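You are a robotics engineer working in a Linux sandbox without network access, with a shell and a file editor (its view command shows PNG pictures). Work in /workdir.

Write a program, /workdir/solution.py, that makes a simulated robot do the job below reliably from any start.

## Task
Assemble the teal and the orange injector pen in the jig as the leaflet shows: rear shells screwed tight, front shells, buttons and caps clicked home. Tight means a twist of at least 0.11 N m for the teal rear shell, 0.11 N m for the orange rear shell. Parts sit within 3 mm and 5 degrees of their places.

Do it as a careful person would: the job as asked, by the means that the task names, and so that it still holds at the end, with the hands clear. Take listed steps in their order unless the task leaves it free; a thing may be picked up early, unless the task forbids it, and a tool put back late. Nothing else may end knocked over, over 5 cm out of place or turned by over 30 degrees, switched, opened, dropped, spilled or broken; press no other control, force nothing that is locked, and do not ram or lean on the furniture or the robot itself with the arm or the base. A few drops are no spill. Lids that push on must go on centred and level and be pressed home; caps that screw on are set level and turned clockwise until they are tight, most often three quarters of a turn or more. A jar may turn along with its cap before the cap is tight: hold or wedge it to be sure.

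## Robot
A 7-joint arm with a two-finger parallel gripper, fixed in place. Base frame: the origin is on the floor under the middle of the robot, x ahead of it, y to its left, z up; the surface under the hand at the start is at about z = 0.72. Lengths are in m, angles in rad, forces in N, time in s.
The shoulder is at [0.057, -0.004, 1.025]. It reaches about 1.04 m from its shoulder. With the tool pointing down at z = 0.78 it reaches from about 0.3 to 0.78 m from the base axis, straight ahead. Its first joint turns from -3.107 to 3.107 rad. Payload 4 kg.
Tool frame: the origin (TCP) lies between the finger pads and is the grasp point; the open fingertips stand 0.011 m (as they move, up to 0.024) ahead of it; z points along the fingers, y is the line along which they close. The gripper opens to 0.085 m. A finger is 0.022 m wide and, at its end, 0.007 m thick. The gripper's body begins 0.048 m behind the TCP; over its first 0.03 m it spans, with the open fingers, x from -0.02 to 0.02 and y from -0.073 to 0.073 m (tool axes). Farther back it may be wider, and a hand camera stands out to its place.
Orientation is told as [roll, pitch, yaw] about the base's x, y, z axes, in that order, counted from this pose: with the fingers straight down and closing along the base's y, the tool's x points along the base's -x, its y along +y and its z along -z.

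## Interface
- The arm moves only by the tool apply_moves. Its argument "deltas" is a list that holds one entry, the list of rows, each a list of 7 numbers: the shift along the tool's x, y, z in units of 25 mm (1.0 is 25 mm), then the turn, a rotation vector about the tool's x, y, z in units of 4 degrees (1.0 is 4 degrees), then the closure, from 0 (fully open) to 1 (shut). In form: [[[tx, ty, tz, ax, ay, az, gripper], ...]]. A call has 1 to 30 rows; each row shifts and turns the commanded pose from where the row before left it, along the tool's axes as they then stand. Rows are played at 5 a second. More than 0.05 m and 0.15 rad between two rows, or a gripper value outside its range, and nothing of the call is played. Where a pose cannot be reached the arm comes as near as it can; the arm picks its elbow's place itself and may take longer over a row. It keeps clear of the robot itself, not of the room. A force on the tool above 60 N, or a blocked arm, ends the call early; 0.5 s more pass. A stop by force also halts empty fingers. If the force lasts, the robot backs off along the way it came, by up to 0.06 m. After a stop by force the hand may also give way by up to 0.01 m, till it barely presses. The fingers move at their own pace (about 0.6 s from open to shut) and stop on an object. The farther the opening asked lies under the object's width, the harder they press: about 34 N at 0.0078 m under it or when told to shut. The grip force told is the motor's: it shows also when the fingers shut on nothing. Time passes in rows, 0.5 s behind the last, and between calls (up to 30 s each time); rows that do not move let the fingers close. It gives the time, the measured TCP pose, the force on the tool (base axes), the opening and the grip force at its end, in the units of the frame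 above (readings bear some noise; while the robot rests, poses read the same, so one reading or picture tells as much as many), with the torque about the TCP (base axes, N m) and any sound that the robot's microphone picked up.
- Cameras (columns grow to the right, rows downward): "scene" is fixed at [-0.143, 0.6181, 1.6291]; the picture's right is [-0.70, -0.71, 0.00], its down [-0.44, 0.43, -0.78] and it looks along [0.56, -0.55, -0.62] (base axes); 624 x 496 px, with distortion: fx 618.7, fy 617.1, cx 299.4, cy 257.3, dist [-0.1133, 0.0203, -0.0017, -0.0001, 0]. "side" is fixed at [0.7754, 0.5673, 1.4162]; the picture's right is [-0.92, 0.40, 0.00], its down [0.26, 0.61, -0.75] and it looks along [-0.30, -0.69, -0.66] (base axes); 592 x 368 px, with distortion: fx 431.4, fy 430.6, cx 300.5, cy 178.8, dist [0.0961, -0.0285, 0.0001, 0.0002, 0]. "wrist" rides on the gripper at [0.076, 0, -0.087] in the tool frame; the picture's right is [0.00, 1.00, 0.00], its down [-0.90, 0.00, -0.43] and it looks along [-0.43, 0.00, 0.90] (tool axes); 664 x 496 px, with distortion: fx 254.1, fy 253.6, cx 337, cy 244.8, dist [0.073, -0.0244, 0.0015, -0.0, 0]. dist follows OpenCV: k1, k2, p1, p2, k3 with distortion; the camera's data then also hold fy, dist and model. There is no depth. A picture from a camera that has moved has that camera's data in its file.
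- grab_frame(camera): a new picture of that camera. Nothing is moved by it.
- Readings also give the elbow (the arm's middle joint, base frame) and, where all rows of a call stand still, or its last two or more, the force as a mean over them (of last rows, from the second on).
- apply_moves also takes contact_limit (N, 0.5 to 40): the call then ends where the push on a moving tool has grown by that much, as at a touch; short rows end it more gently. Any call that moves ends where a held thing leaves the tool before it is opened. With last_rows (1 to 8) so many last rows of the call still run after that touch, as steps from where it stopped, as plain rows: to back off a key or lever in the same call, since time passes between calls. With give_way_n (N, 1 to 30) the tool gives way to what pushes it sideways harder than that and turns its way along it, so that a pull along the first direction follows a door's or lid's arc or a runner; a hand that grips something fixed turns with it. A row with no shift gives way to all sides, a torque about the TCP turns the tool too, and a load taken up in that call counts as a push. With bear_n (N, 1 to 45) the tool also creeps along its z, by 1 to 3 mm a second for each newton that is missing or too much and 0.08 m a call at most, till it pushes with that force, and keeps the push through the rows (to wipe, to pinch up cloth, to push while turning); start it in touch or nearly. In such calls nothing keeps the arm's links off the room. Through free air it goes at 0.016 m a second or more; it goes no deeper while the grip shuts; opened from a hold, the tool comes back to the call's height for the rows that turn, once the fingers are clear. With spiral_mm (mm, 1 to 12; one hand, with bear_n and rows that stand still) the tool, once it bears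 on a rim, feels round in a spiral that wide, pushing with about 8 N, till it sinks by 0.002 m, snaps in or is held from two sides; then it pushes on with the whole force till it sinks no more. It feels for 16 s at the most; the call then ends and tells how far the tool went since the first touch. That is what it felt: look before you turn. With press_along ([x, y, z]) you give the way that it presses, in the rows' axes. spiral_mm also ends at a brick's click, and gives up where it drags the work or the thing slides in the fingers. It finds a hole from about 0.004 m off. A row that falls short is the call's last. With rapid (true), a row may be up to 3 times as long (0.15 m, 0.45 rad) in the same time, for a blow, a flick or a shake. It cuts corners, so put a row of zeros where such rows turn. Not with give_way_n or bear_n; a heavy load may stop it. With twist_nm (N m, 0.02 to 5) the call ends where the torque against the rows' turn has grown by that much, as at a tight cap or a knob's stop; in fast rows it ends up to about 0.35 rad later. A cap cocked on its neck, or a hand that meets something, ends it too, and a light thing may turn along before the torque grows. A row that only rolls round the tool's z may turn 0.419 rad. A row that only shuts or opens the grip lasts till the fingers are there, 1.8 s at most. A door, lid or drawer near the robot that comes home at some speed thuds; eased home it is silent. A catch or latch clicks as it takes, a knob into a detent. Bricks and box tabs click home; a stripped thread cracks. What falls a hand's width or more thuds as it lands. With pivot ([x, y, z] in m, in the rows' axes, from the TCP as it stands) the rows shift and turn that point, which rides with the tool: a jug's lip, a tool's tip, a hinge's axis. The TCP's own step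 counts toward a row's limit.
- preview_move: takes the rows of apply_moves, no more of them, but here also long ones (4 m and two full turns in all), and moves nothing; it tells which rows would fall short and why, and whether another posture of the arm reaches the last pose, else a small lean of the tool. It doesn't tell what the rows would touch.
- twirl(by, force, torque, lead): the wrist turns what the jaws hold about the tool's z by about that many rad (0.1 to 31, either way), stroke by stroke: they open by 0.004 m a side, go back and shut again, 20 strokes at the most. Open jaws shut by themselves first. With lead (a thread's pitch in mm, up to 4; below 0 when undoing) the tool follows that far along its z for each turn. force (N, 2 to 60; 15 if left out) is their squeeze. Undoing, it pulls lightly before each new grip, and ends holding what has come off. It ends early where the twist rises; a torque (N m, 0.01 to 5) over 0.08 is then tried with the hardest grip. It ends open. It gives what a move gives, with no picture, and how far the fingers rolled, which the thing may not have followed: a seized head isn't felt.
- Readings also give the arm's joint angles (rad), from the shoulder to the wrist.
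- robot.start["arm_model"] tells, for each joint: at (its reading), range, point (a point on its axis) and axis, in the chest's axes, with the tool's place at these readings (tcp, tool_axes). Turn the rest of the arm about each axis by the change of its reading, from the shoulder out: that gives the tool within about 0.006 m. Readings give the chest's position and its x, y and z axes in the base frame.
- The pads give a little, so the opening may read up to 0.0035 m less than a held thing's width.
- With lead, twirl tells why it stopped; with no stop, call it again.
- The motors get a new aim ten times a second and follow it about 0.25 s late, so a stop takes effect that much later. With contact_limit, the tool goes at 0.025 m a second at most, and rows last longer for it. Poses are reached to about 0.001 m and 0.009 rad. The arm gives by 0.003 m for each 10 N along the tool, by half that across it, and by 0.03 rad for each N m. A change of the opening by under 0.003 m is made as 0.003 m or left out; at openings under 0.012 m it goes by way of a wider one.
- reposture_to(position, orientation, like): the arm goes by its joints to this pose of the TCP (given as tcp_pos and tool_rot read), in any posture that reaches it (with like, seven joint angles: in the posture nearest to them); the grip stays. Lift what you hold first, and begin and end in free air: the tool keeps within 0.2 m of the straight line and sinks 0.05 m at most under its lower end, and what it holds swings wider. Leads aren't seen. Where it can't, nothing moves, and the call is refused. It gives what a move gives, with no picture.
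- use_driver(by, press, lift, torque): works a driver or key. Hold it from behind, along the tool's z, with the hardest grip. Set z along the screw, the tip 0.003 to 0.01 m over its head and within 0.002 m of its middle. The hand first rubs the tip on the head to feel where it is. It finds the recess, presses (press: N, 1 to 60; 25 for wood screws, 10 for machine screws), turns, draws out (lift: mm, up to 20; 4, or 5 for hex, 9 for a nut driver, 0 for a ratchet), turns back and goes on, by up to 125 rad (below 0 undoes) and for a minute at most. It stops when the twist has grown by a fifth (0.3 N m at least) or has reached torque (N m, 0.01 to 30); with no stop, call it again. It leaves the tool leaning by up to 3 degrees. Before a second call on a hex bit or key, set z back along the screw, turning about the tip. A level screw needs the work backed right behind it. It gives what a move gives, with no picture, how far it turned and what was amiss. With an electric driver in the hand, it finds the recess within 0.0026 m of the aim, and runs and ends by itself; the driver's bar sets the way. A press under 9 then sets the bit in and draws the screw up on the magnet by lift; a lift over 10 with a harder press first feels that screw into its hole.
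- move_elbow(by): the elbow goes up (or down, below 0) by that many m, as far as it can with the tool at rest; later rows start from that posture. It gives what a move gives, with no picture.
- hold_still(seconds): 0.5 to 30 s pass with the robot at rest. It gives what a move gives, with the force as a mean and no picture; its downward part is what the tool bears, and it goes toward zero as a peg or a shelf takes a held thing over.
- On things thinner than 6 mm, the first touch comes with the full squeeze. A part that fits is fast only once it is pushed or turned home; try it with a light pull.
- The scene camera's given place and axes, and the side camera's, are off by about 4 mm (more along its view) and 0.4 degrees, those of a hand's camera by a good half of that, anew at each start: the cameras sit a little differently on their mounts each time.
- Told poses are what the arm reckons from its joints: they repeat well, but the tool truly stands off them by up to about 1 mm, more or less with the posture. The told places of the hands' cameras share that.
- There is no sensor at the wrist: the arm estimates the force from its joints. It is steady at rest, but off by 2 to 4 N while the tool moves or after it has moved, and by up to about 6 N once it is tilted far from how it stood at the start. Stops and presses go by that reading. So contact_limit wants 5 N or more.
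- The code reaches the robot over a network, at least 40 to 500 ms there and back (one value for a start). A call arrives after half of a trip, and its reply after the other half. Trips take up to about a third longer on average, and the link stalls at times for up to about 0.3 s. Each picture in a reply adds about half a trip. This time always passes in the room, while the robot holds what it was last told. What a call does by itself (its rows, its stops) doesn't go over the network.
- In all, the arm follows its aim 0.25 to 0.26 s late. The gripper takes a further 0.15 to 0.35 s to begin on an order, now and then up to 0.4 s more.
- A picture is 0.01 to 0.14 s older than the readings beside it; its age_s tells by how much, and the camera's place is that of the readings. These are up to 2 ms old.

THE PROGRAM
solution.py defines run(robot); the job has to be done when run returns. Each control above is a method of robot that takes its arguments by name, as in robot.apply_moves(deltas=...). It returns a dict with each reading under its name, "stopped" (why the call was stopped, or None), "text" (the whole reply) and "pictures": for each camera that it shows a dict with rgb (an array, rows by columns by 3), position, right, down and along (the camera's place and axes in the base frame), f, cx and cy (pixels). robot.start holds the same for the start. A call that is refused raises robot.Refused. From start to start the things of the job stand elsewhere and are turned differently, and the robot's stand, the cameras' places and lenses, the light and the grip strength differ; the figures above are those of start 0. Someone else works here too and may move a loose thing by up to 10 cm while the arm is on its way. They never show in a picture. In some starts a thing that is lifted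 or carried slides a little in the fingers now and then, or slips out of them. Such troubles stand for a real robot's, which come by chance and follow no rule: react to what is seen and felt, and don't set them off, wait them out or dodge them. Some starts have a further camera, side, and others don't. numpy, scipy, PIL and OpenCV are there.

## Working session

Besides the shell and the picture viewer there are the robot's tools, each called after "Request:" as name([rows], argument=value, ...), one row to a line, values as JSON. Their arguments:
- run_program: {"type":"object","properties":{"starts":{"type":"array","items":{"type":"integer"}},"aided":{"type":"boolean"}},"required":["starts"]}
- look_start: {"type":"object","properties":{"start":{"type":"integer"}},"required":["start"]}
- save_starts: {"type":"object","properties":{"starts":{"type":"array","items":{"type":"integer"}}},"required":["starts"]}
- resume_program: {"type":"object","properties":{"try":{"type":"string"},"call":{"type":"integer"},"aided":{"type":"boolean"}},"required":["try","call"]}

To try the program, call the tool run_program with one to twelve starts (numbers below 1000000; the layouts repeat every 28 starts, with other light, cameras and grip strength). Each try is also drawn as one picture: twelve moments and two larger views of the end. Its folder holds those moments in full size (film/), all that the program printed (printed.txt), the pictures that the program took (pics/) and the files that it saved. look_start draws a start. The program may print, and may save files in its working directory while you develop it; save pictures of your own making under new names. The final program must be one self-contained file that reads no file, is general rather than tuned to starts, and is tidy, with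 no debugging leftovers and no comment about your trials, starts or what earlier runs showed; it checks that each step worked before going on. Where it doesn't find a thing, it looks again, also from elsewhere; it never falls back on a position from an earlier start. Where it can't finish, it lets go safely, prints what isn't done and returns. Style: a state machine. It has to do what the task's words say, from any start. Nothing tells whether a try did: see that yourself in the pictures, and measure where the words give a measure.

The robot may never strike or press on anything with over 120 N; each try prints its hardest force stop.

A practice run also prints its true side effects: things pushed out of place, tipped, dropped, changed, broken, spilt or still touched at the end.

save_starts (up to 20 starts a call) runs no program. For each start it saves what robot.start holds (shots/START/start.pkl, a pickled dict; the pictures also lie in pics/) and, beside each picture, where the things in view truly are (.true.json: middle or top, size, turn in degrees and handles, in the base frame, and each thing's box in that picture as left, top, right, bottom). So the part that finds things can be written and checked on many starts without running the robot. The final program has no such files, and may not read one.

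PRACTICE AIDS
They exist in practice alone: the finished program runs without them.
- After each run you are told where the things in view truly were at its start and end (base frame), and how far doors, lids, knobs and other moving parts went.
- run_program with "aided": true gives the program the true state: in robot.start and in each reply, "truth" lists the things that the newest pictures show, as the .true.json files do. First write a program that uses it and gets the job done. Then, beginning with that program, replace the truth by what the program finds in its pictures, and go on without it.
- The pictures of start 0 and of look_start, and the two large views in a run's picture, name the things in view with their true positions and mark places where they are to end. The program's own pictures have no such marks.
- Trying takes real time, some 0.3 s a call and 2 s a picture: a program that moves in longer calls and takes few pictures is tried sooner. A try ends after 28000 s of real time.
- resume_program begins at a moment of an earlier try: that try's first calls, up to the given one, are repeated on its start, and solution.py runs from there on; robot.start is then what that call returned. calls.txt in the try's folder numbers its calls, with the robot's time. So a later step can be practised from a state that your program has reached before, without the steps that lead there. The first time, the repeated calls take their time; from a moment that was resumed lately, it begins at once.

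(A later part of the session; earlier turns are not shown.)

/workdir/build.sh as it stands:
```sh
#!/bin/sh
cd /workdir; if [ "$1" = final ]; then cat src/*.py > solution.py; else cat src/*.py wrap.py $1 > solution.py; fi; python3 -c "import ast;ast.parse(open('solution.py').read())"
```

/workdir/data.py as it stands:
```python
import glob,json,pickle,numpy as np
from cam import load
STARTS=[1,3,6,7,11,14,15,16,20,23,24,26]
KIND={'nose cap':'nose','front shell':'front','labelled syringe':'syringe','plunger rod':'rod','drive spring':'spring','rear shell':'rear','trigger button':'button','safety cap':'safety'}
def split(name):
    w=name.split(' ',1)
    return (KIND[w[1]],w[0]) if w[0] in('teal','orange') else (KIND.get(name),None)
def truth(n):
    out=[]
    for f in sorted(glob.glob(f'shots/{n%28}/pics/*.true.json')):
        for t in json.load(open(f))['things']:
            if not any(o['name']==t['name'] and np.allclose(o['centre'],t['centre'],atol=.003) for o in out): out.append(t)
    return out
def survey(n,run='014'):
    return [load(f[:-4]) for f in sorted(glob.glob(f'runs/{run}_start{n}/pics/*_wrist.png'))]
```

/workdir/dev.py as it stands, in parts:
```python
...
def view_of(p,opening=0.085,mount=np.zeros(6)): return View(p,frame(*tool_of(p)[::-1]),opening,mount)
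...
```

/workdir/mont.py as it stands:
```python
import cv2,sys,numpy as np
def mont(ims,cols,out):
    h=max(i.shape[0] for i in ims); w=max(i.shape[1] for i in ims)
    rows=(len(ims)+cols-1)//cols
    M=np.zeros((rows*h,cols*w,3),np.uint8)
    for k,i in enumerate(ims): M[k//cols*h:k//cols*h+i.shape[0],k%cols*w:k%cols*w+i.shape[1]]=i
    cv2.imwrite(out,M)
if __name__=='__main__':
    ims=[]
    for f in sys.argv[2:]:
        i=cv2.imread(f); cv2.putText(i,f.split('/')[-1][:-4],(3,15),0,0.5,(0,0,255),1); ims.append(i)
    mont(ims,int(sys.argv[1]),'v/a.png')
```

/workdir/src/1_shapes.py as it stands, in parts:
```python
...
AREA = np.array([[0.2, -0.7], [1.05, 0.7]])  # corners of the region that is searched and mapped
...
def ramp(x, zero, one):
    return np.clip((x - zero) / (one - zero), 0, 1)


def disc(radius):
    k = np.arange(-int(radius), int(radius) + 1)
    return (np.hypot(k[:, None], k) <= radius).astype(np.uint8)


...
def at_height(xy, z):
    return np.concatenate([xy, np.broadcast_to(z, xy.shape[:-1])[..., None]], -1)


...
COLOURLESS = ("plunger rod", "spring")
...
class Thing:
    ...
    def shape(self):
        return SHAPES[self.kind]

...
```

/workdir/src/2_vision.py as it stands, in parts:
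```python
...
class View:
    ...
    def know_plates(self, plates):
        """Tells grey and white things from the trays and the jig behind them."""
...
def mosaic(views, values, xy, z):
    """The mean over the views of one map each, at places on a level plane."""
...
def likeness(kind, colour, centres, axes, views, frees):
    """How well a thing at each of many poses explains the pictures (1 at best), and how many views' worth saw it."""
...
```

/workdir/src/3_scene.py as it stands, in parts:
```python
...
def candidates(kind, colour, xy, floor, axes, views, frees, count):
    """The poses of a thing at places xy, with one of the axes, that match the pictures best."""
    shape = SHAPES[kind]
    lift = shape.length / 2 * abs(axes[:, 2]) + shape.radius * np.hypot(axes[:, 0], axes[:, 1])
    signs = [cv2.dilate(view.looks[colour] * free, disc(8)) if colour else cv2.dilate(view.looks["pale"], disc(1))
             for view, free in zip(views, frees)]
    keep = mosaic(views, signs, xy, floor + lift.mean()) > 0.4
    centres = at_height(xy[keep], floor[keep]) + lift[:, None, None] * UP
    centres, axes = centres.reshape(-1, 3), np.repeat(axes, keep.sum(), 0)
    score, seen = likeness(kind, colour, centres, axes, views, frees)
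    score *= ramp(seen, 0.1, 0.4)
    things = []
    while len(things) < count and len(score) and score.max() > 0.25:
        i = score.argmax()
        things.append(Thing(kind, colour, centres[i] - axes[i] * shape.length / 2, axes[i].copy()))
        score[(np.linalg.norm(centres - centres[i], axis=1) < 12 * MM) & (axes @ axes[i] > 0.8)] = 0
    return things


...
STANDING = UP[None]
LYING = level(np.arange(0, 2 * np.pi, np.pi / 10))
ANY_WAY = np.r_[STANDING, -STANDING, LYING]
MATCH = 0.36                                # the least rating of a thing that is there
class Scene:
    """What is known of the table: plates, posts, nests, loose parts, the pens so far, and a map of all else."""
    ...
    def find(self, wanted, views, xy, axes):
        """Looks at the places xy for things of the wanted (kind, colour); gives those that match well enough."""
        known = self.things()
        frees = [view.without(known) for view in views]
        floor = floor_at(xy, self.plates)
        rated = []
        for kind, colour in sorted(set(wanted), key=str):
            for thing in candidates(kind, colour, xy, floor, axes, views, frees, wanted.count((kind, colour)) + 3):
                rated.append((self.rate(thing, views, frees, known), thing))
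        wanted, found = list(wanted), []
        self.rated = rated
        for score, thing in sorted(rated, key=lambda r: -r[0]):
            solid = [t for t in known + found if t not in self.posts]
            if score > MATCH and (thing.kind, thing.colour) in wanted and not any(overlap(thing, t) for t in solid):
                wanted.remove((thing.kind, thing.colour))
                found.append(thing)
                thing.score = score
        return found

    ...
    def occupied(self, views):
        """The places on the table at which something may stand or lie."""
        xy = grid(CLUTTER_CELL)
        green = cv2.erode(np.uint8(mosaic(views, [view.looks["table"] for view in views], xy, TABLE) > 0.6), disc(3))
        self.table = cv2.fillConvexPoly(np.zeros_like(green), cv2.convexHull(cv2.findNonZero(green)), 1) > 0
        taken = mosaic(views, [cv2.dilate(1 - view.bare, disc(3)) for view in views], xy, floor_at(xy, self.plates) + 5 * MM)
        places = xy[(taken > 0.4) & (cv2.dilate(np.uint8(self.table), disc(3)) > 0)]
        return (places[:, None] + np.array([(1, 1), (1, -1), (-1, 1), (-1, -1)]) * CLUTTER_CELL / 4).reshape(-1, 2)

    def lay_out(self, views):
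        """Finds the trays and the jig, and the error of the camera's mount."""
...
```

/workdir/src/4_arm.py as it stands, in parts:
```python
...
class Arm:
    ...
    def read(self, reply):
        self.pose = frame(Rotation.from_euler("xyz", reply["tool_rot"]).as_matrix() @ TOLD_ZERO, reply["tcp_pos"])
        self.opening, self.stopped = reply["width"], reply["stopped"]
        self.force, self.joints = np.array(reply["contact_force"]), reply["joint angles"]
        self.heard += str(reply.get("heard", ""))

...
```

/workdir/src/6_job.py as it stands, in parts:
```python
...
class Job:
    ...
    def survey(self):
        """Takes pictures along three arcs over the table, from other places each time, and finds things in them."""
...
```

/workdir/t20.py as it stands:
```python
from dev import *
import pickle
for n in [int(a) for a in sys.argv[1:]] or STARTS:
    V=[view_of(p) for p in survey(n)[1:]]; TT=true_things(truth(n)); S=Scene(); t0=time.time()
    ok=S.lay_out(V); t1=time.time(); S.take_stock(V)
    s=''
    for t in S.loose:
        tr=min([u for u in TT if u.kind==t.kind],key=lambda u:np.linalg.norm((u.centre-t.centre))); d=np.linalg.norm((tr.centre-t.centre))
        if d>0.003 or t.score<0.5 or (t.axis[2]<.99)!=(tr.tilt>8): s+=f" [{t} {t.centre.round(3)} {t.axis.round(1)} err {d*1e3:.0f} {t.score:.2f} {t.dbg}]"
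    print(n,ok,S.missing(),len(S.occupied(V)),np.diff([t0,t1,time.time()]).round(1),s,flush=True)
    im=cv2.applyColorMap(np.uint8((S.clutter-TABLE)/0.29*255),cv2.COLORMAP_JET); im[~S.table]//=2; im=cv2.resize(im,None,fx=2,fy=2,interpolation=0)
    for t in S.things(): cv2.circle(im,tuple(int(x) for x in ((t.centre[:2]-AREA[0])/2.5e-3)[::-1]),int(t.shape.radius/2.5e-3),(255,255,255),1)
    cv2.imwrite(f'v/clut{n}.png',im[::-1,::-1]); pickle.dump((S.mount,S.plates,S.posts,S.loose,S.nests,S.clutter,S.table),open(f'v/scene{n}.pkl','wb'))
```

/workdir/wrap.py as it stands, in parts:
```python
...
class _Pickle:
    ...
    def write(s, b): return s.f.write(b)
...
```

```bash
cd /workdir && free -m; cat o1.txt; pgrep -a python; cat > t21.py <<'EOF'
from dev import *
import resource
n=int(sys.argv[1])
V=[view_of(p) for p in survey(n)[1:]]; S=Scene(); t0=time.time(); print(resource.getrusage(0).ru_maxrss/1e3)
ok=S.lay_out(V); print(time.time()-t0,resource.getrusage(0).ru_maxrss/1e3)
for v in V: v.know_plates(S.plates)
xy=S.occupied(V); print(len(xy))
im=np.zeros((340,560),np.uint8); i=np.int32((xy-AREA[0])/2.5e-3); im[i[:,0].clip(0,339),i[:,1].clip(0,559)]=255; cv2.imwrite('v/a.png',im[::-1,::-1])
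EOF
python3 t21.py 15
```

```text
               total        used        free      shared  buff/cache   available
Mem:            3984         209        3879          13          40        3775
Swap:              0           0           0
301.328
7.043614625930786 428.82
41632
```

View /workdir/v/a.png

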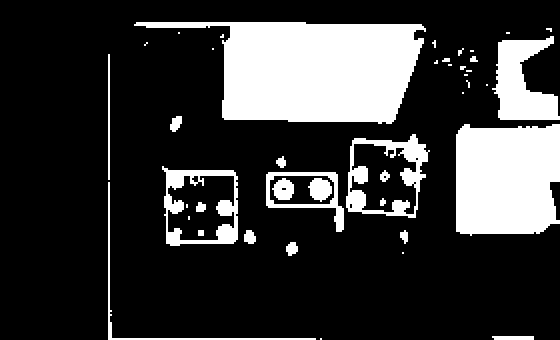

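```bash
cd /workdir && python3 - <<'EOF'
p='src/3_scene.py'; s=open(p).read()
s=s.replace('''        places = xy[(taken > 0.4) & (cv2.dilate(np.uint8(self.table), disc(3)) > 0)]
''','''        bulk = cv2.dilate(cv2.erode(np.uint8(taken > 0.4), disc(10)), disc(8))
        places = xy[(taken > 0.4) & (cv2.dilate(np.uint8(self.table), disc(3)) > bulk)]
''')
a=s.index("    lift = shape.length / 2"); b=s.index("    things = []")
s=s[:a]+'''    signs = [cv2.dilate(view.looks[colour] * free, disc(8)) if colour else cv2.dilate(view.looks["pale"] * free, disc(1))
             for view, free in zip(views, frees)]
    kept, centres, score = {}, [], []
    for axis in axes:
        lift = round(shape.length / 2 * abs(axis[2]) + shape.radius * np.hypot(axis[0], axis[1]), 4)
        if lift not in kept:
            kept[lift] = at_height(xy, floor + lift)[mosaic(views, signs, xy, floor + lift) > 0.4]
        match, seen = likeness(kind, colour, kept[lift], np.tile(axis, (len(kept[lift]), 1)), views, frees)
        centres.append(kept[lift])
        score.append(match * ramp(seen, 0.1, 0.4))
    axes = np.repeat(axes, [len(some) for some in centres], 0)
    centres, score = np.concatenate(centres), np.concatenate(score)
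'''+s[b:]
open(p,'w').write(s)
EOF
python3 t21.py 15; export OMP_NUM_THREADS=1; timeout 250 python3 t20.py 15
```

```text
301.448
6.034505844116211 409.084
16048
15 True [] 16192 [ 6.3 23.3]  [spring [ 0.644 -0.005  0.737] [ 0.  0. -1.] err 1 0.56 (0.79, 0.4, 4.8)]
```

```bash
cd /workdir && python3 - <<'EOF'
p='src/3_scene.py'; s=open(p).read()
s=s.replace("ANY_WAY = np.r_[STANDING, -STANDING, LYING]","ANY_WAY = np.r_[STANDING, LYING, -STANDING]")
s=s.replace('''            for thing in candidates(kind, colour, xy, floor, axes, views, frees, wanted.count((kind, colour)) + 3):
''','''            ways = axes[:1 + len(LYING) // 2] if kind in COLOURLESS else axes    # both ends of these look alike
            for thing in candidates(kind, colour, xy, floor, ways, views, frees, wanted.count((kind, colour)) + 3):
''')
open(p,'w').write(s)
EOF
./build.sh; (for i in $(seq 1 40); do sleep 15; free -m | sed -n 2p; ps aux --sort=-rss | sed -n 2,3p | cut -c1-150; done > mem.txt 2>&1 &)
```

```text
(no output)
```

Request:
run_program(starts=[2,0,7], aided=true)

```text
start 2: the program ran to its end; ended at 1176 s after 687 calls; force stops 0; side effects: none; picture: runs/016_start2/film.png
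truly, at the start (base frame, m): teal nose cap middle [0.506, 0.18, 0.748], turned -89.0 degrees; teal labelled syringe middle [0.724, 0.14, 0.761], turned 161.0 degrees; plunger rod middle [0.579, 0.407, 0.749], turned -108.0 degrees; drive spring middle [0.614, 0.216, 0.749], turned 135.0 degrees; orange nose cap middle [0.556, -0.129, 0.748], turned -93.0 degrees; orange labelled syringe middle [0.528, 0.02, 0.761], turned -115.0 degrees; plunger rod middle [0.796, -0.145, 0.749], turned -135.0 degrees; drive spring middle [0.548, 0.08, 0.737], turned 81.0 degrees; teal front shell middle [0.566, 0.3, 0.767], turned -89.0 degrees; teal rear shell middle [0.628, 0.301, 0.774], turned -89.0 degrees; teal trigger button middle [0.504, 0.3, 0.74], turned -89.0 degrees; teal safety cap middle [0.568, 0.18, 0.743], turned -89.0 degrees; orange front shell middle [0.611, -0.253, 0.767], turned -93.0 degrees; orange rear shell middle [0.673, -0.256, 0.774], turned -93.0 degrees; orange trigger button middle [0.549, -0.249, 0.74], turned -93.0 degrees; orange safety cap middle [0.618, -0.133, 0.743], turned -93.0 degrees
truly, at the end (base frame, m): teal nose cap middle [0.674, 0.09, 0.748], turned -143.0 degrees; teal labelled syringe middle [0.674, 0.09, 0.78], turned 40.0 degrees; plunger rod middle [0.676, -0.001, 0.832], turned -132.0 degrees; drive spring middle [0.676, 0.0, 0.853], turned 71.0 degrees; orange nose cap middle [0.675, 0.0, 0.748], turned -80.0 degrees; orange labelled syringe middle [0.676, 0.0, 0.78], turned -118.0 degrees; plunger rod middle [0.674, 0.09, 0.832], turned 167.0 degrees; drive spring middle [0.674, 0.09, 0.853], turned 84.0 degrees; teal front shell middle [0.674, 0.09, 0.771], turned -152.0 degrees; teal rear shell middle [0.674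, 0.09, 0.84], turned -135.0 degrees; teal trigger button middle [0.504, 0.3, 0.74], turned -89.0 degrees; teal safety cap middle [0.568, 0.18, 0.743], turned -89.0 degrees; orange front shell middle [0.675, 0.0, 0.771], turned -72.0 degrees; orange rear shell middle [0.673, -0.256, 0.774], turned -93.0 degrees; orange trigger button middle [0.549, -0.249, 0.74], turned -93.0 degrees; orange safety cap middle [0.618, -0.133, 0.743], turned -93.0 degrees

start 0: the program ran to its end; ended at 961 s after 805 calls; force stops 0; side effects: none; picture: runs/016_start0/film.png
truly, at the start (base frame, m): teal nose cap middle [0.472, 0.137, 0.748], turned -106.0 degrees; teal labelled syringe middle [0.627, -0.108, 0.773], turned -160.0 degrees; plunger rod middle [0.495, -0.049, 0.749], turned -59.0 degrees; drive spring middle [0.527, -0.131, 0.737], turned -76.0 degrees; orange nose cap middle [0.621, -0.194, 0.748], turned -103.0 degrees; orange labelled syringe middle [0.486, -0.213, 0.761], turned -34.0 degrees; plunger rod middle [0.751, -0.231, 0.761], turned 43.0 degrees; drive spring middle [0.541, -0.082, 0.737], turned 66.0 degrees; teal front shell middle [0.565, 0.235, 0.767], turned -106.0 degrees; teal rear shell middle [0.624, 0.218, 0.774], turned -106.0 degrees; teal trigger button middle [0.505, 0.252, 0.74], turned -106.0 degrees; teal safety cap middle [0.532, 0.12, 0.743], turned -106.0 degrees; orange front shell middle [0.654, -0.325, 0.767], turned -103.0 degrees; orange rear shell middle [0.715, -0.338, 0.774], turned -103.0 degrees; orange trigger button middle [0.572, -0.321, 0.74], turned -136.0 degrees; orange safety cap middle [0.681, -0.208, 0.743], turned -103.0 degrees
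truly, at the end (base frame, m): teal nose cap middle [0.625, -0.009, 0.748], turned 151.0 degrees; teal labelled syringe middle [0.625, -0.009, 0.78], turned 125.0 degrees; plunger rod middle [0.625, -0.009, 0.832], turned -141.0 degrees; drive spring middle [0.626, -0.1, 0.853], turned -101.0 degrees; orange nose cap middle [0.624, -0.1, 0.748], turned -93.0 degrees; orange labelled syringe middle [0.625, -0.1, 0.78], turned -19.0 degrees; plunger rod middle [0.626, -0.1, 0.832], turned 51.0 degrees; drive spring middle [0.627, -0.01, 0.853], turned 49.0 degrees; teal front shell middle [0.625, -0.009, 0.771], turned 145.0 degrees; teal rear shell middle [0.625, -0.009, 0.84], turned -154.0 degrees; teal trigger button middle [0.505, 0.252, 0.74], turned -106.0 degrees; teal safety cap middle [0.532, 0.12, 0.743], turned -106.0 degrees; orange front shell middle [0.624, -0.1, 0.771], turned -85.0 degrees; orange rear shell middle [0.715, -0.338, 0.774], turned -103.0 degrees; orange trigger button middle [0.572, -0.321, 0.74], turned -136.0 degrees; orange safety cap middle [0.681, -0.208, 0.743], turned -103.0 degrees

start 7: the program ran to its end; ended at 1242 s after 705 calls; force stops 0; side effects: none; picture: runs/016_start7/film.png
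truly, at the start (base frame, m): teal nose cap middle [0.539, 0.163, 0.748], turned -111.0 degrees; teal labelled syringe middle [0.636, 0.037, 0.761], turned -127.0 degrees; plunger rod middle [0.778, -0.042, 0.749], turned 96.0 degrees; drive spring middle [0.68, 0.152, 0.749], turned 137.0 degrees; orange nose cap middle [0.624, -0.178, 0.748], turned -88.0 degrees; orange labelled syringe middle [0.728, 0.003, 0.773], turned -104.0 degrees; plunger rod middle [0.604, -0.053, 0.749], turned 73.0 degrees; drive spring middle [0.648, -0.065, 0.737], turned 123.0 degrees; teal front shell middle [0.639, 0.253, 0.767], turned -111.0 degrees; teal rear shell middle [0.697, 0.231, 0.774], turned -111.0 degrees; teal trigger button middle [0.575, 0.294, 0.74], turned -66.0 degrees; teal safety cap middle [0.597, 0.141, 0.743], turned -111.0 degrees; orange front shell middle [0.689, -0.296, 0.767], turned -88.0 degrees; orange rear shell middle [0.751, -0.294, 0.774], turned -88.0 degrees; orange trigger button middle [0.627, -0.298, 0.74], turned -88.0 degrees; orange safety cap middle [0.686, -0.176, 0.743], turned -88.0 degrees
truly, at the end (base frame, m): teal nose cap middle [0.724, 0.041, 0.748], turned 121.0 degrees; teal labelled syringe middle [0.725, 0.041, 0.78], turned 118.0 degrees; plunger rod middle [0.725, -0.049, 0.832], turned -55.0 degrees; drive spring middle [0.726, 0.042, 0.853], turned 24.0 degrees; orange nose cap middle [0.725, -0.05, 0.748], turned -18.0 degrees; orange labelled syringe middle [0.725, -0.049, 0.78], turned -18.0 degrees; plunger rod middle [0.725, 0.041, 0.832], turned 38.0 degrees; drive spring middle [0.726, -0.049, 0.853], turned 170.0 degrees; teal front shell middle [0.724, 0.041, 0.771], turned 117.0 degrees; teal rear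 shell middle [0.724, 0.041, 0.84], turned -106.0 degrees; teal trigger button middle [0.575, 0.294, 0.74], turned -66.0 degrees; teal safety cap middle [0.597, 0.141, 0.743], turned -111.0 degrees; orange front shell middle [0.725, -0.05, 0.771], turned -10.0 degrees; orange rear shell middle [0.751, -0.294, 0.774], turned -88.0 degrees; orange trigger button middle [0.627, -0.298, 0.74], turned -88.0 degrees; orange safety cap middle [0.686, -0.176, 0.743], turned -88.0 degrees
```

```bash
cd /workdir; head -12 mem.txt; grep -v '^$' runs/016_start2/printed.txt | cut -c1-230 | head -150
```

```text
Mem:            3984         288        3636          13         277        3696
root         1  0.3  0.3  65368 13092 ?        S<Ll 06:10   0:25 /process_api --firecracker-init --addr 0.0.0.0:2024 --max-ws-buffer-size 32768 --bloc
Mem:            3984         493        3426          13         281        3490
Mem:            3984         784        3129          13         288        3200
Mem:            3984        1047        2859          13         295        2937
begin [call 0 t 0 cpu 0] 
      call 1 t 12.5 rows 0 reposture_to p [423.7, 265.9, 1029.9] F [0.2, 0.2, 0.0] Mz 0.09 w 85.1 ff 0.1  
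survey [call 1 t 12.5 cpu 0] 
   mount [0.2, -1.7, -1.5, -1.1, 0.0, 1.8] missing [] posts 16
     orange trigger button [549.0, -249.0, 740.0] [0.0, 0.0, 1.0] (0.94, 0.73, 6.9)
     teal trigger button [504.0, 299.0, 740.0] [0.0, 0.0, 1.0] (0.9, 0.61, 6.4)
     orange nose cap [556.0, -130.0, 748.0] [0.0, 0.0, 1.0] (0.86, 0.62, 7.9)
     orange safety cap [618.0, -133.0, 743.0] [0.0, 0.0, 1.0] (0.91, 0.58, 6.8)
     teal safety cap [568.0, 180.0, 743.0] [0.0, 0.0, 1.0] (0.81, 0.6, 7.8)
     orange rear shell [673.0, -256.0, 774.0] [0.0, 0.0, 1.0] (0.81, 0.55, 7.0)
     teal nose cap [506.0, 179.0, 748.0] [0.0, 0.0, 1.0] (0.82, 0.52, 6.6)
     teal rear shell [628.0, 301.0, 774.0] [0.0, 0.0, 1.0] (0.78, 0.52, 7.1)
     orange syringe [528.0, 20.0, 761.0] [0.0, 0.0, 1.0] (0.85, 0.47, 3.7)
     orange front shell [611.0, -253.0, 767.0] [0.0, 0.0, 1.0] (0.75, 0.47, 5.8)
     teal front shell [566.0, 300.0, 767.0] [0.0, 0.0, 1.0] (0.73, 0.47, 4.7)
     teal syringe [724.0, 140.0, 761.0] [0.0, 0.0, 1.0] (0.75, 0.4, 5.5)
     spring [613.0, 215.0, 749.0] [0.0, 0.0, 1.0] (0.72, 0.42, 6.1)
     plunger rod [796.0, -145.0, 749.0] [0.0, 0.0, 1.0] (0.92, 0.31, 5.4)
     spring [547.0, 81.0, 737.0] [0.0, 0.0, 1.0] (0.87, 0.32, 7.4)
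     plunger rod [579.0, 407.0, 749.0] [0.0, 0.0, 1.0] (0.89, 0.31, 5.3)
choose [call 39 t 59.0 cpu 43] ('nose cap', 'teal')
   teal nose cap at [506.0, 179.0, 748.0] ax [0.0, 0.0, 1.0] -> [675.0, 90.0, 732.0] ax [0.0, 0.0, 1.0] tilt 0 base [0.0, 0.0, 44.0] room [12.0, 12.0] drop 0.0 pick [-0.0, 0.0, -0.0] place [-0.0, 0.0, -0.0]
approach [call 39 t 59.0 cpu 44] 
      call 40 t 90.9 rows 1 {} p [508.7, -386.7, 940.6] F [1.7, 0.4, -0.2] Mz 0.1 w 41.6 ff 0.1  
   pic 20 recognise teal nose cap 0.63 (0.79, 0.5, 0.8) base [505.6, 179.5, 732.0] true-est [0.4, 0.5, 0.0] tilt 0 yaw -89.0
   pic 21 recognise teal nose cap 0.61 (0.82, 0.45, 1.6) base [505.6, 179.3, 732.0] true-est [0.4, 0.7, 0.0] tilt 0 yaw -89.0
grasp [call 44 t 97.1 cpu 45] 
      call 45 t 98.9 rows 2 {'contact_limit': 10} p [506.3, 179.4, 775.4] F [0.3, 0.6, 0.1] Mz 0.2 w 41.6 ff 0.1  
      call 46 t 100.0 rows 1 {} p [506.3, 179.3, 775.5] F [0.5, 0.5, 0.3] Mz 0.19 w 28.3 ff 35.2  
   pic 22 held seen-held [-0.8, 0.3, 0.7] axis [-0.3, 0.0, 0.0] share 0.55 true-est [0.4, -0.1, 0.0] tilt 0 yaw -89.0
carry [call 47 t 100.0 cpu 45] 
line_up [call 48 t 103.2 cpu 45] 
   pic 23 held seen-held [-2.3, 0.3, 3.5] axis [-4.8, 0.0, 0.2] share 0.62 true-est [-0.1, 0.0, -0.4] tilt 0 yaw -101.0
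   pic 23 pen [675.0, 89.8] share 0.71 
   pic 24 held seen-held [-3.9, 0.2, 6.4] axis [-1.1, 0.0, 0.0] share 0.44 true-est [0.4, 0.2, 0.1] tilt 0 yaw -101.0
   pic 24 pen [675.0, 90.0] share 0.54 
insert [call 52 t 106.3 cpu 46] 
      call 53 t 108.0 rows 2 {'contact_limit': 8} p [676.1, 90.5, 775.4] F [1.3, 0.1, 3.0] Mz 0.07 w 28.3 ff 35.0  
release [call 53 t 108.0 cpu 46] 
      call 54 t 109.1 rows 1 {} p [675.5, 90.3, 773.7] F [2.1, 0.5, 0.4] Mz 0.16 w 41.2 ff 0.1  
check [call 55 t 110.3 cpu 46] 
   pic 25 pen [674.8, 90.0] share 0.42 
   pic 25 recognise teal nose cap 0.49 (0.71, 0.34, 0.6) base [674.8, 90.0, 731.2] true-est [0.2, 0.0, 0.8] tilt 0 yaw -101.0
choose [call 56 t 110.3 cpu 46] ('nose cap', 'orange')
   orange nose cap at [556.0, -130.0, 748.0] ax [0.0, 0.0, 1.0] -> [675.0, -0.0, 732.0] ax [0.0, 0.0, 1.0] tilt 0 base [0.0, 0.0, 44.0] room [12.0, 12.0] drop 0.0 pick [-0.0, 0.0, -0.0] place [-0.0, 0.0, -0.0]
approach [call 56 t 110.3 cpu 46] 
      call 57 t 111.9 rows 1 {} p [675.9, 90.2, 796.7] F [0.6, 1.6, -0.2] Mz 0.25 w 41.2 ff 0.2  
   pic 26 recognise orange nose cap 0.73 (0.79, 0.68, 0.8) base [555.9, -129.2, 732.0] true-est [0.1, 0.2, 0.0] tilt 0 yaw -93.0
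   pic 27 recognise orange nose cap 0.73 (0.84, 0.63, 1.6) base [556.0, -129.5, 732.0] true-est [0.0, 0.5, 0.0] tilt 0 yaw -93.0
grasp [call 61 t 116.4 cpu 47] 
      call 62 t 118.1 rows 2 {'contact_limit': 10} p [555.1, -129.4, 775.6] F [0.5, 0.3, 0.6] Mz 0.19 w 41.2 ff 0.1  
      call 63 t 119.2 rows 1 {} p [555.6, -129.2, 775.5] F [0.7, 0.4, 0.3] Mz 0.26 w 28.3 ff 36.3  
   pic 28 held seen-held [-0.2, 0.3, 0.3] axis [-0.2, -0.0, 0.0] share 0.56 true-est [-0.1, 0.3, -0.0] tilt 0 yaw -93.0
carry [call 64 t 119.2 cpu 47] 
line_up [call 65 t 122.2 cpu 47] 
   pic 29 held seen-held [-0.4, 0.3, 0.1] axis [-3.6, -0.0, 0.1] share 0.59 true-est [0.6, 0.3, -0.4] tilt 0 yaw -80.0
   pic 29 pen [674.8, -0.2] share 0.74 
   pic 30 held seen-held [-1.4, 0.2, 1.0] axis [0.6, -0.0, 0.0] share 0.44 true-est [0.6, -0.0, 0.3] tilt 0 yaw -80.0
   pic 30 pen [674.9, -0.2] share 0.63 
insert [call 69 t 125.3 cpu 48] 
      call 70 t 127.0 rows 2 {'contact_limit': 8} p [674.5, -0.3, 775.4] F [0.4, 0.2, 3.5] Mz 0.19 w 28.3 ff 35.1  
release [call 70 t 127.0 cpu 48] 
      call 71 t 128.1 rows 1 {} p [674.5, -0.2, 773.9] F [1.0, 0.6, 0.3] Mz 0.09 w 41.6 ff 0.0  
check [call 72 t 129.3 cpu 48] 
   pic 31 pen [675.2, -0.2] share 0.45 
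   pic 31 recognise orange nose cap 0.55 (0.74, 0.41, 0.6) base [675.2, -0.2, 731.1] true-est [-0.2, 0.2, 0.9] tilt 0 yaw -80.0
choose [call 73 t 129.3 cpu 48] ('front shell', 'teal')
   teal front shell at [566.0, 300.0, 767.0] ax [0.0, 0.0, 1.0] -> [675.0, 90.0, 736.0] ax [0.0, 0.0, 1.0] tilt 0 base [0.0, 0.0, 65.0] room [12.0, 12.0] drop 0.0 pick [-0.0, 0.0, -0.0] place [-0.0, 0.0, -0.0]
approach [call 73 t 129.3 cpu 49] 
      call 74 t 131.5 rows 1 {} p [674.0, -0.4, 796.4] F [0.4, 0.4, -1.7] Mz 0.26 w 41.6 ff 0.1  
   pic 32 recognise teal front shell 0.55 (0.69, 0.44, 0.8) base [566.3, 300.1, 732.0] true-est [-0.3, -0.1, 0.0] tilt 0 yaw -89.0
   pic 33 recognise teal front shell 0.55 (0.7, 0.44, 1.5) base [566.1, 300.1, 732.0] true-est [-0.1, -0.1, 0.0] tilt 0 yaw -89.0
grasp [call 78 t 136.2 cpu 50] 
      call 79 t 138.5 rows 2 {'contact_limit': 10} p [565.5, 299.8, 797.1] F [1.3, 0.3, 1.3] Mz 0.23 w 41.6 ff 0.2  
      call 80 t 139.8 rows 1 {} p [565.9, 300.0, 797.1] F [1.4, 0.4, 0.7] Mz 0.13 w 28.8 ff 35.3  
   pic 34 held seen-held [-0.6, 0.0, 1.0] axis [-0.2, -0.0, 0.0] share 0.37 true-est [-0.1, -0.1, -0.0] tilt 0 yaw -89.0
carry [call 81 t 139.8 cpu 50] 
line_up [call 82 t 143.2 cpu 50] 
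   pic 35 held seen-held [-0.8, -0.3, 0.2] axis [0.2, -0.0, 0.0] share 0.50 true-est [0.0, 0.1, 0.0] tilt 0 yaw -110.0
   pic 35 pen [674.9, 90.1] share 0.49 
   pic 36 held seen-held [-2.3, 0.1, 3.8] axis [-0.9, -0.0, 0.0] share 0.49 true-est [0.0, -0.2, 0.6] tilt 0 yaw -110.0
   pic 36 pen [675.0, 90.1] share 0.39 
insert [call 86 t 146.4 cpu 51] 
      call 87 t 148.5 rows 2 {'contact_limit': 8} p [675.3, 90.1, 802.1] F [-0.4, -0.2, 5.7] Mz 0.08 w 28.8 ff 36.0  
push [call 87 t 148.5 cpu 51] 
      call 88 t 150.7 rows 8 {'bear_n': 12} p [675.8, 90.1, 801.8] F [-1.7, -0.9, 11.5] Mz 0.09 w 28.8 ff 35.7  
      call 90 t 153.8 rows 8 {'bear_n': 28} p [677.0, 90.1, 799.6] F [-6.7, -1.7, 27.7] Mz -0.01 w 28.8 ff 35.2 snap 
release [call 91 t 154.7 cpu 51] 
      call 92 t 155.7 rows 1 {} p [674.3, 90.4, 799.5] F [1.1, 0.2, -0.3] Mz 0.13 w 41.6 ff 0.1  
check [call 93 t 156.8 cpu 51] 
   pic 37 pen [674.3, 90.0] share 0.49 true-est [0.7, -0.0, 0.0] tilt 0 yaw -109.0
   pic 37 recognise teal front shell 0.54 (0.6, 0.49, 0.5) base [674.3, 90.0, 736.4] true-est [0.7, -0.0, -0.4] tilt 0 yaw -109.0
choose [call 94 t 156.8 cpu 51] ('front shell', 'orange')
   orange front shell at [611.0, -253.0, 767.0] ax [0.0, 0.0, 1.0] -> [675.0, -0.0, 736.0] ax [0.0, 0.0, 1.0] tilt 0 base [0.0, 0.0, 65.0] room [12.0, 12.0] drop 0.0 pick [-0.0, 0.0, -0.0] place [-0.0, 0.0, -0.0]
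approach [call 94 t 156.8 cpu 51] 
      call 95 t 158.4 rows 1 {} p [675.1, 89.9, 838.6] F [0.8, 0.6, -1.8] Mz 0.24 w 41.6 ff 0.1  
   pic 38 recognise orange front shell 0.53 (0.58, 0.48, 0.8) base [610.8, -252.7, 732.0] true-est [0.2, -0.3, 0.0] tilt 0 yaw -93.0
   pic 39 recognise orange front shell 0.50 (0.6, 0.42, 1.5) base [610.7, -252.9, 732.0] true-est [0.3, -0.1, 0.0] tilt 0 yaw -93.0
grasp [call 99 t 162.9 cpu 52] 
      call 100 t 165.3 rows 2 {'contact_limit': 10} p [609.5, -252.7, 797.0] F [0.7, 0.1, 1.2] Mz 0.17 w 41.6 ff 0.2  
      call 101 t 166.7 rows 1 {} p [609.9, -253.1, 798.2] F [0.9, 0.5, 0.2] Mz 0.28 w 28.3 ff 35.7  
   pic 40 held seen-held [-0.3, -0.1, -0.3] axis [0.5, -0.0, 0.0] share 0.41 true-est [0.5, 0.5, -0.0] tilt 1 yaw -93.0
carry [call 102 t 166.7 cpu 52] 
line_up [call 103 t 170.0 cpu 52] 
   pic 41 held seen-held [-1.4, -0.1, 1.5] axis [-0.1, -0.0, 0.0] share 0.46 true-est [-0.5, 0.0, 0.6] tilt 1 yaw -71.0
   pic 41 pen [675.1, -0.2] share 0.50 
   pic 42 held seen-held [-1.2, -0.2, 2.1] axis [-0.7, -0.0, 0.0] share 0.47 true-est [0.5, 0.6, 0.3] tilt 1 yaw -71.0
   pic 42 pen [675.0, -0.1] share 0.43 
insert [call 107 t 173.1 cpu 52] 
      call 108 t 175.2 rows 2 {'contact_limit': 8} p [674.7, 0.1, 803.1] F [0.5, 1.6, 3.7] Mz 0.21 w 28.3 ff 35.4  
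push [call 108 t 175.2 cpu 52] 
      call 109 t 177.4 rows 8 {'bear_n': 12} p [675.2, -0.0, 802.7] F [-0.8, 1.3, 11.7] Mz 0.19 w 28.3 ff 35.1  
      call 111 t 180.5 rows 8 {'bear_n': 28} p [675.5, 0.0, 801.4] F [-6.6, 0.7, 26.6] Mz 0.06 w 28.3 ff 34.5 snap 
release [call 112 t 181.5 cpu 52] 
      call 113 t 183.1 rows 1 {} p [674.5, -0.0, 801.7] F [1.6, 1.1, 0.4] Mz 0.11 w 41.2 ff 0.0  
check [call 114 t 184.2 cpu 52] 
   pic 43 pen [674.5, -0.2] share 0.48 true-est [0.5, 0.2, 0.0] tilt 0 yaw -72.0
   pic 43 recognise orange front shell 0.60 (0.75, 0.48, 0.5) base [674.5, -0.2, 736.4] true-est [0.5, 0.2, -0.4] tilt 0 yaw -72.0
choose [call 115 t 184.2 cpu 53] ('syringe', 'teal')
   teal syringe at [724.0, 140.0, 761.0] ax [0.0, 0.0, 1.0] -> [674.0, 90.0, 739.0] ax [0.0, 0.0, 1.0] tilt 0 base [0.0, 0.0, 94.0] room [12.0, 12.0] drop 0.0 pick [-0.0, 0.0, 1.31] place [-0.0, 0.0, -0.0]
approach [call 115 t 184.2 cpu 54] 
      call 116 t 186.4 rows 1 {} p [674.3, -0.0, 837.0] F [0.9, 0.8, -0.1] Mz 0.2 w 32.4 ff 0.1  
   pic 44 recognise teal syringe 0.54 (0.7, 0.41, 0.6) base [724.1, 140.3, 720.0] true-est [-0.1, -0.3, 0.0] tilt 0 yaw 161.0
   pic 45 recognise teal syringe 0.58 (0.77, 0.44, 1.3) base [724.1, 140.2, 720.0] true-est [-0.1, -0.2, 0.0] tilt 0 yaw 161.0
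grasp [call 120 t 191.7 cpu 54] 
      call 121 t 193.4 rows 2 {'contact_limit': 10} p [723.9, 140.3, 813.2] F [0.4, -0.1, 0.5] Mz 0.13 w 32.4 ff 0.2  
      call 122 t 194.6 rows 1 {} p [723.7, 140.5, 813.2] F [0.8, 0.0, 0.1] Mz 0.18 w 20.0 ff 35.8  
   pic 46 held seen-held [-0.3, 0.2, -1.2] axis [0.4, 0.0, 0.0] share 0.62 true-est [0.1, -0.2, 0.0] tilt 1 yaw 161.0
carry [call 123 t 194.6 cpu 54] 
line_up [call 124 t 198.9 cpu 55] 
   pic 47 held seen-held [0.0, -0.1, -1.0] axis [0.3, 0.0, 0.0] share 0.58 true-est [0.4, -0.0, 0.0] tilt 0 yaw 83.0
   pic 47 pen [675.2, 90.2] share 0.44 true-est [-0.2, -0.2, 0.0] tilt 0 yaw -109.0
   pic 48 held seen-held [-0.2, 0.4, -0.5] axis [0.1, 0.0, -0.0] share 0.61 true-est [0.2, 0.3, 0.8] tilt 0 yaw 83.0
   pic 48 pen [674.8, 89.9] share 0.45 true-est [0.2, 0.1, 0.0] tilt 0 yaw -109.0
insert [call 128 t 201.8 cpu 55] 
      call 129 t 205.5 rows 3 {'contact_limit': 8} p [675.2, 89.8, 831.8] F [0.7, -0.3, 5.2] Mz 0.1 w 20.0 ff 35.5  
release [call 129 t 205.5 cpu 55] 
      call 130 t 206.7 rows 1 {} p [675.3, 90.0, 830.3] F [1.1, -0.1, 1.7] Mz 0.15 w 33.1 ff 0.0  
check [call 131 t 207.8 cpu 55] 
   pic 49 pen [674.7, 90.0] share 0.46 true-est [0.3, -0.0, 0.0] tilt 0 yaw -109.0
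   pic 49 recognise teal syringe 0.00 (0.0, 0.47, 0.0) base [674.7, 90.0, 738.6] true-est [0.3, -0.0, 0.4] tilt 0 yaw 83.0
choose [call 132 t 207.8 cpu 55] ('syringe', 'orange')
   orange syringe at [528.0, 20.0, 761.0] ax [0.0, 0.0, 1.0] -> [675.0, -0.0, 739.0] ax [0.0, 0.0, 1.0] tilt 0 base [0.0, 0.0, 94.0] room [12.0, 12.0] drop 0.0 pick [-0.0, 0.0, -0.0] place [-0.0, 0.0, -0.0]
approach [call 132 t 207.8 cpu 56] 
      call 133 t 209.2 rows 1 {} p [675.0, 89.6, 854.2] F [1.0, 0.6, -2.0] Mz 0.07 w 33.1 ff 0.1  
   pic 50 recognise orange syringe 0.62 (0.78, 0.5, 0.6) base [527.2, 20.1, 720.0] true-est [0.8, -0.1, 0.0] tilt 0 yaw -115.0
   pic 51 recognise orange syringe 0.62 (0.85, 0.45, 1.3) base [527.4, 19.9, 720.0] true-est [0.6, 0.1, 0.0] tilt 0 yaw -115.0
grasp [call 137 t 213.4 cpu 56] 
      call 138 t 215.1 rows 2 {'contact_limit': 10} p [527.0, 19.9, 813.5] F [0.5, -0.9, 0.5] Mz 0.18 w 33.1 ff 0.1  
      call 139 t 216.3 rows 1 {} p [527.3, 20.4, 813.9] F [0.7, 0.7, 0.4] Mz 0.15 w 20.7 ff 37.7  
```

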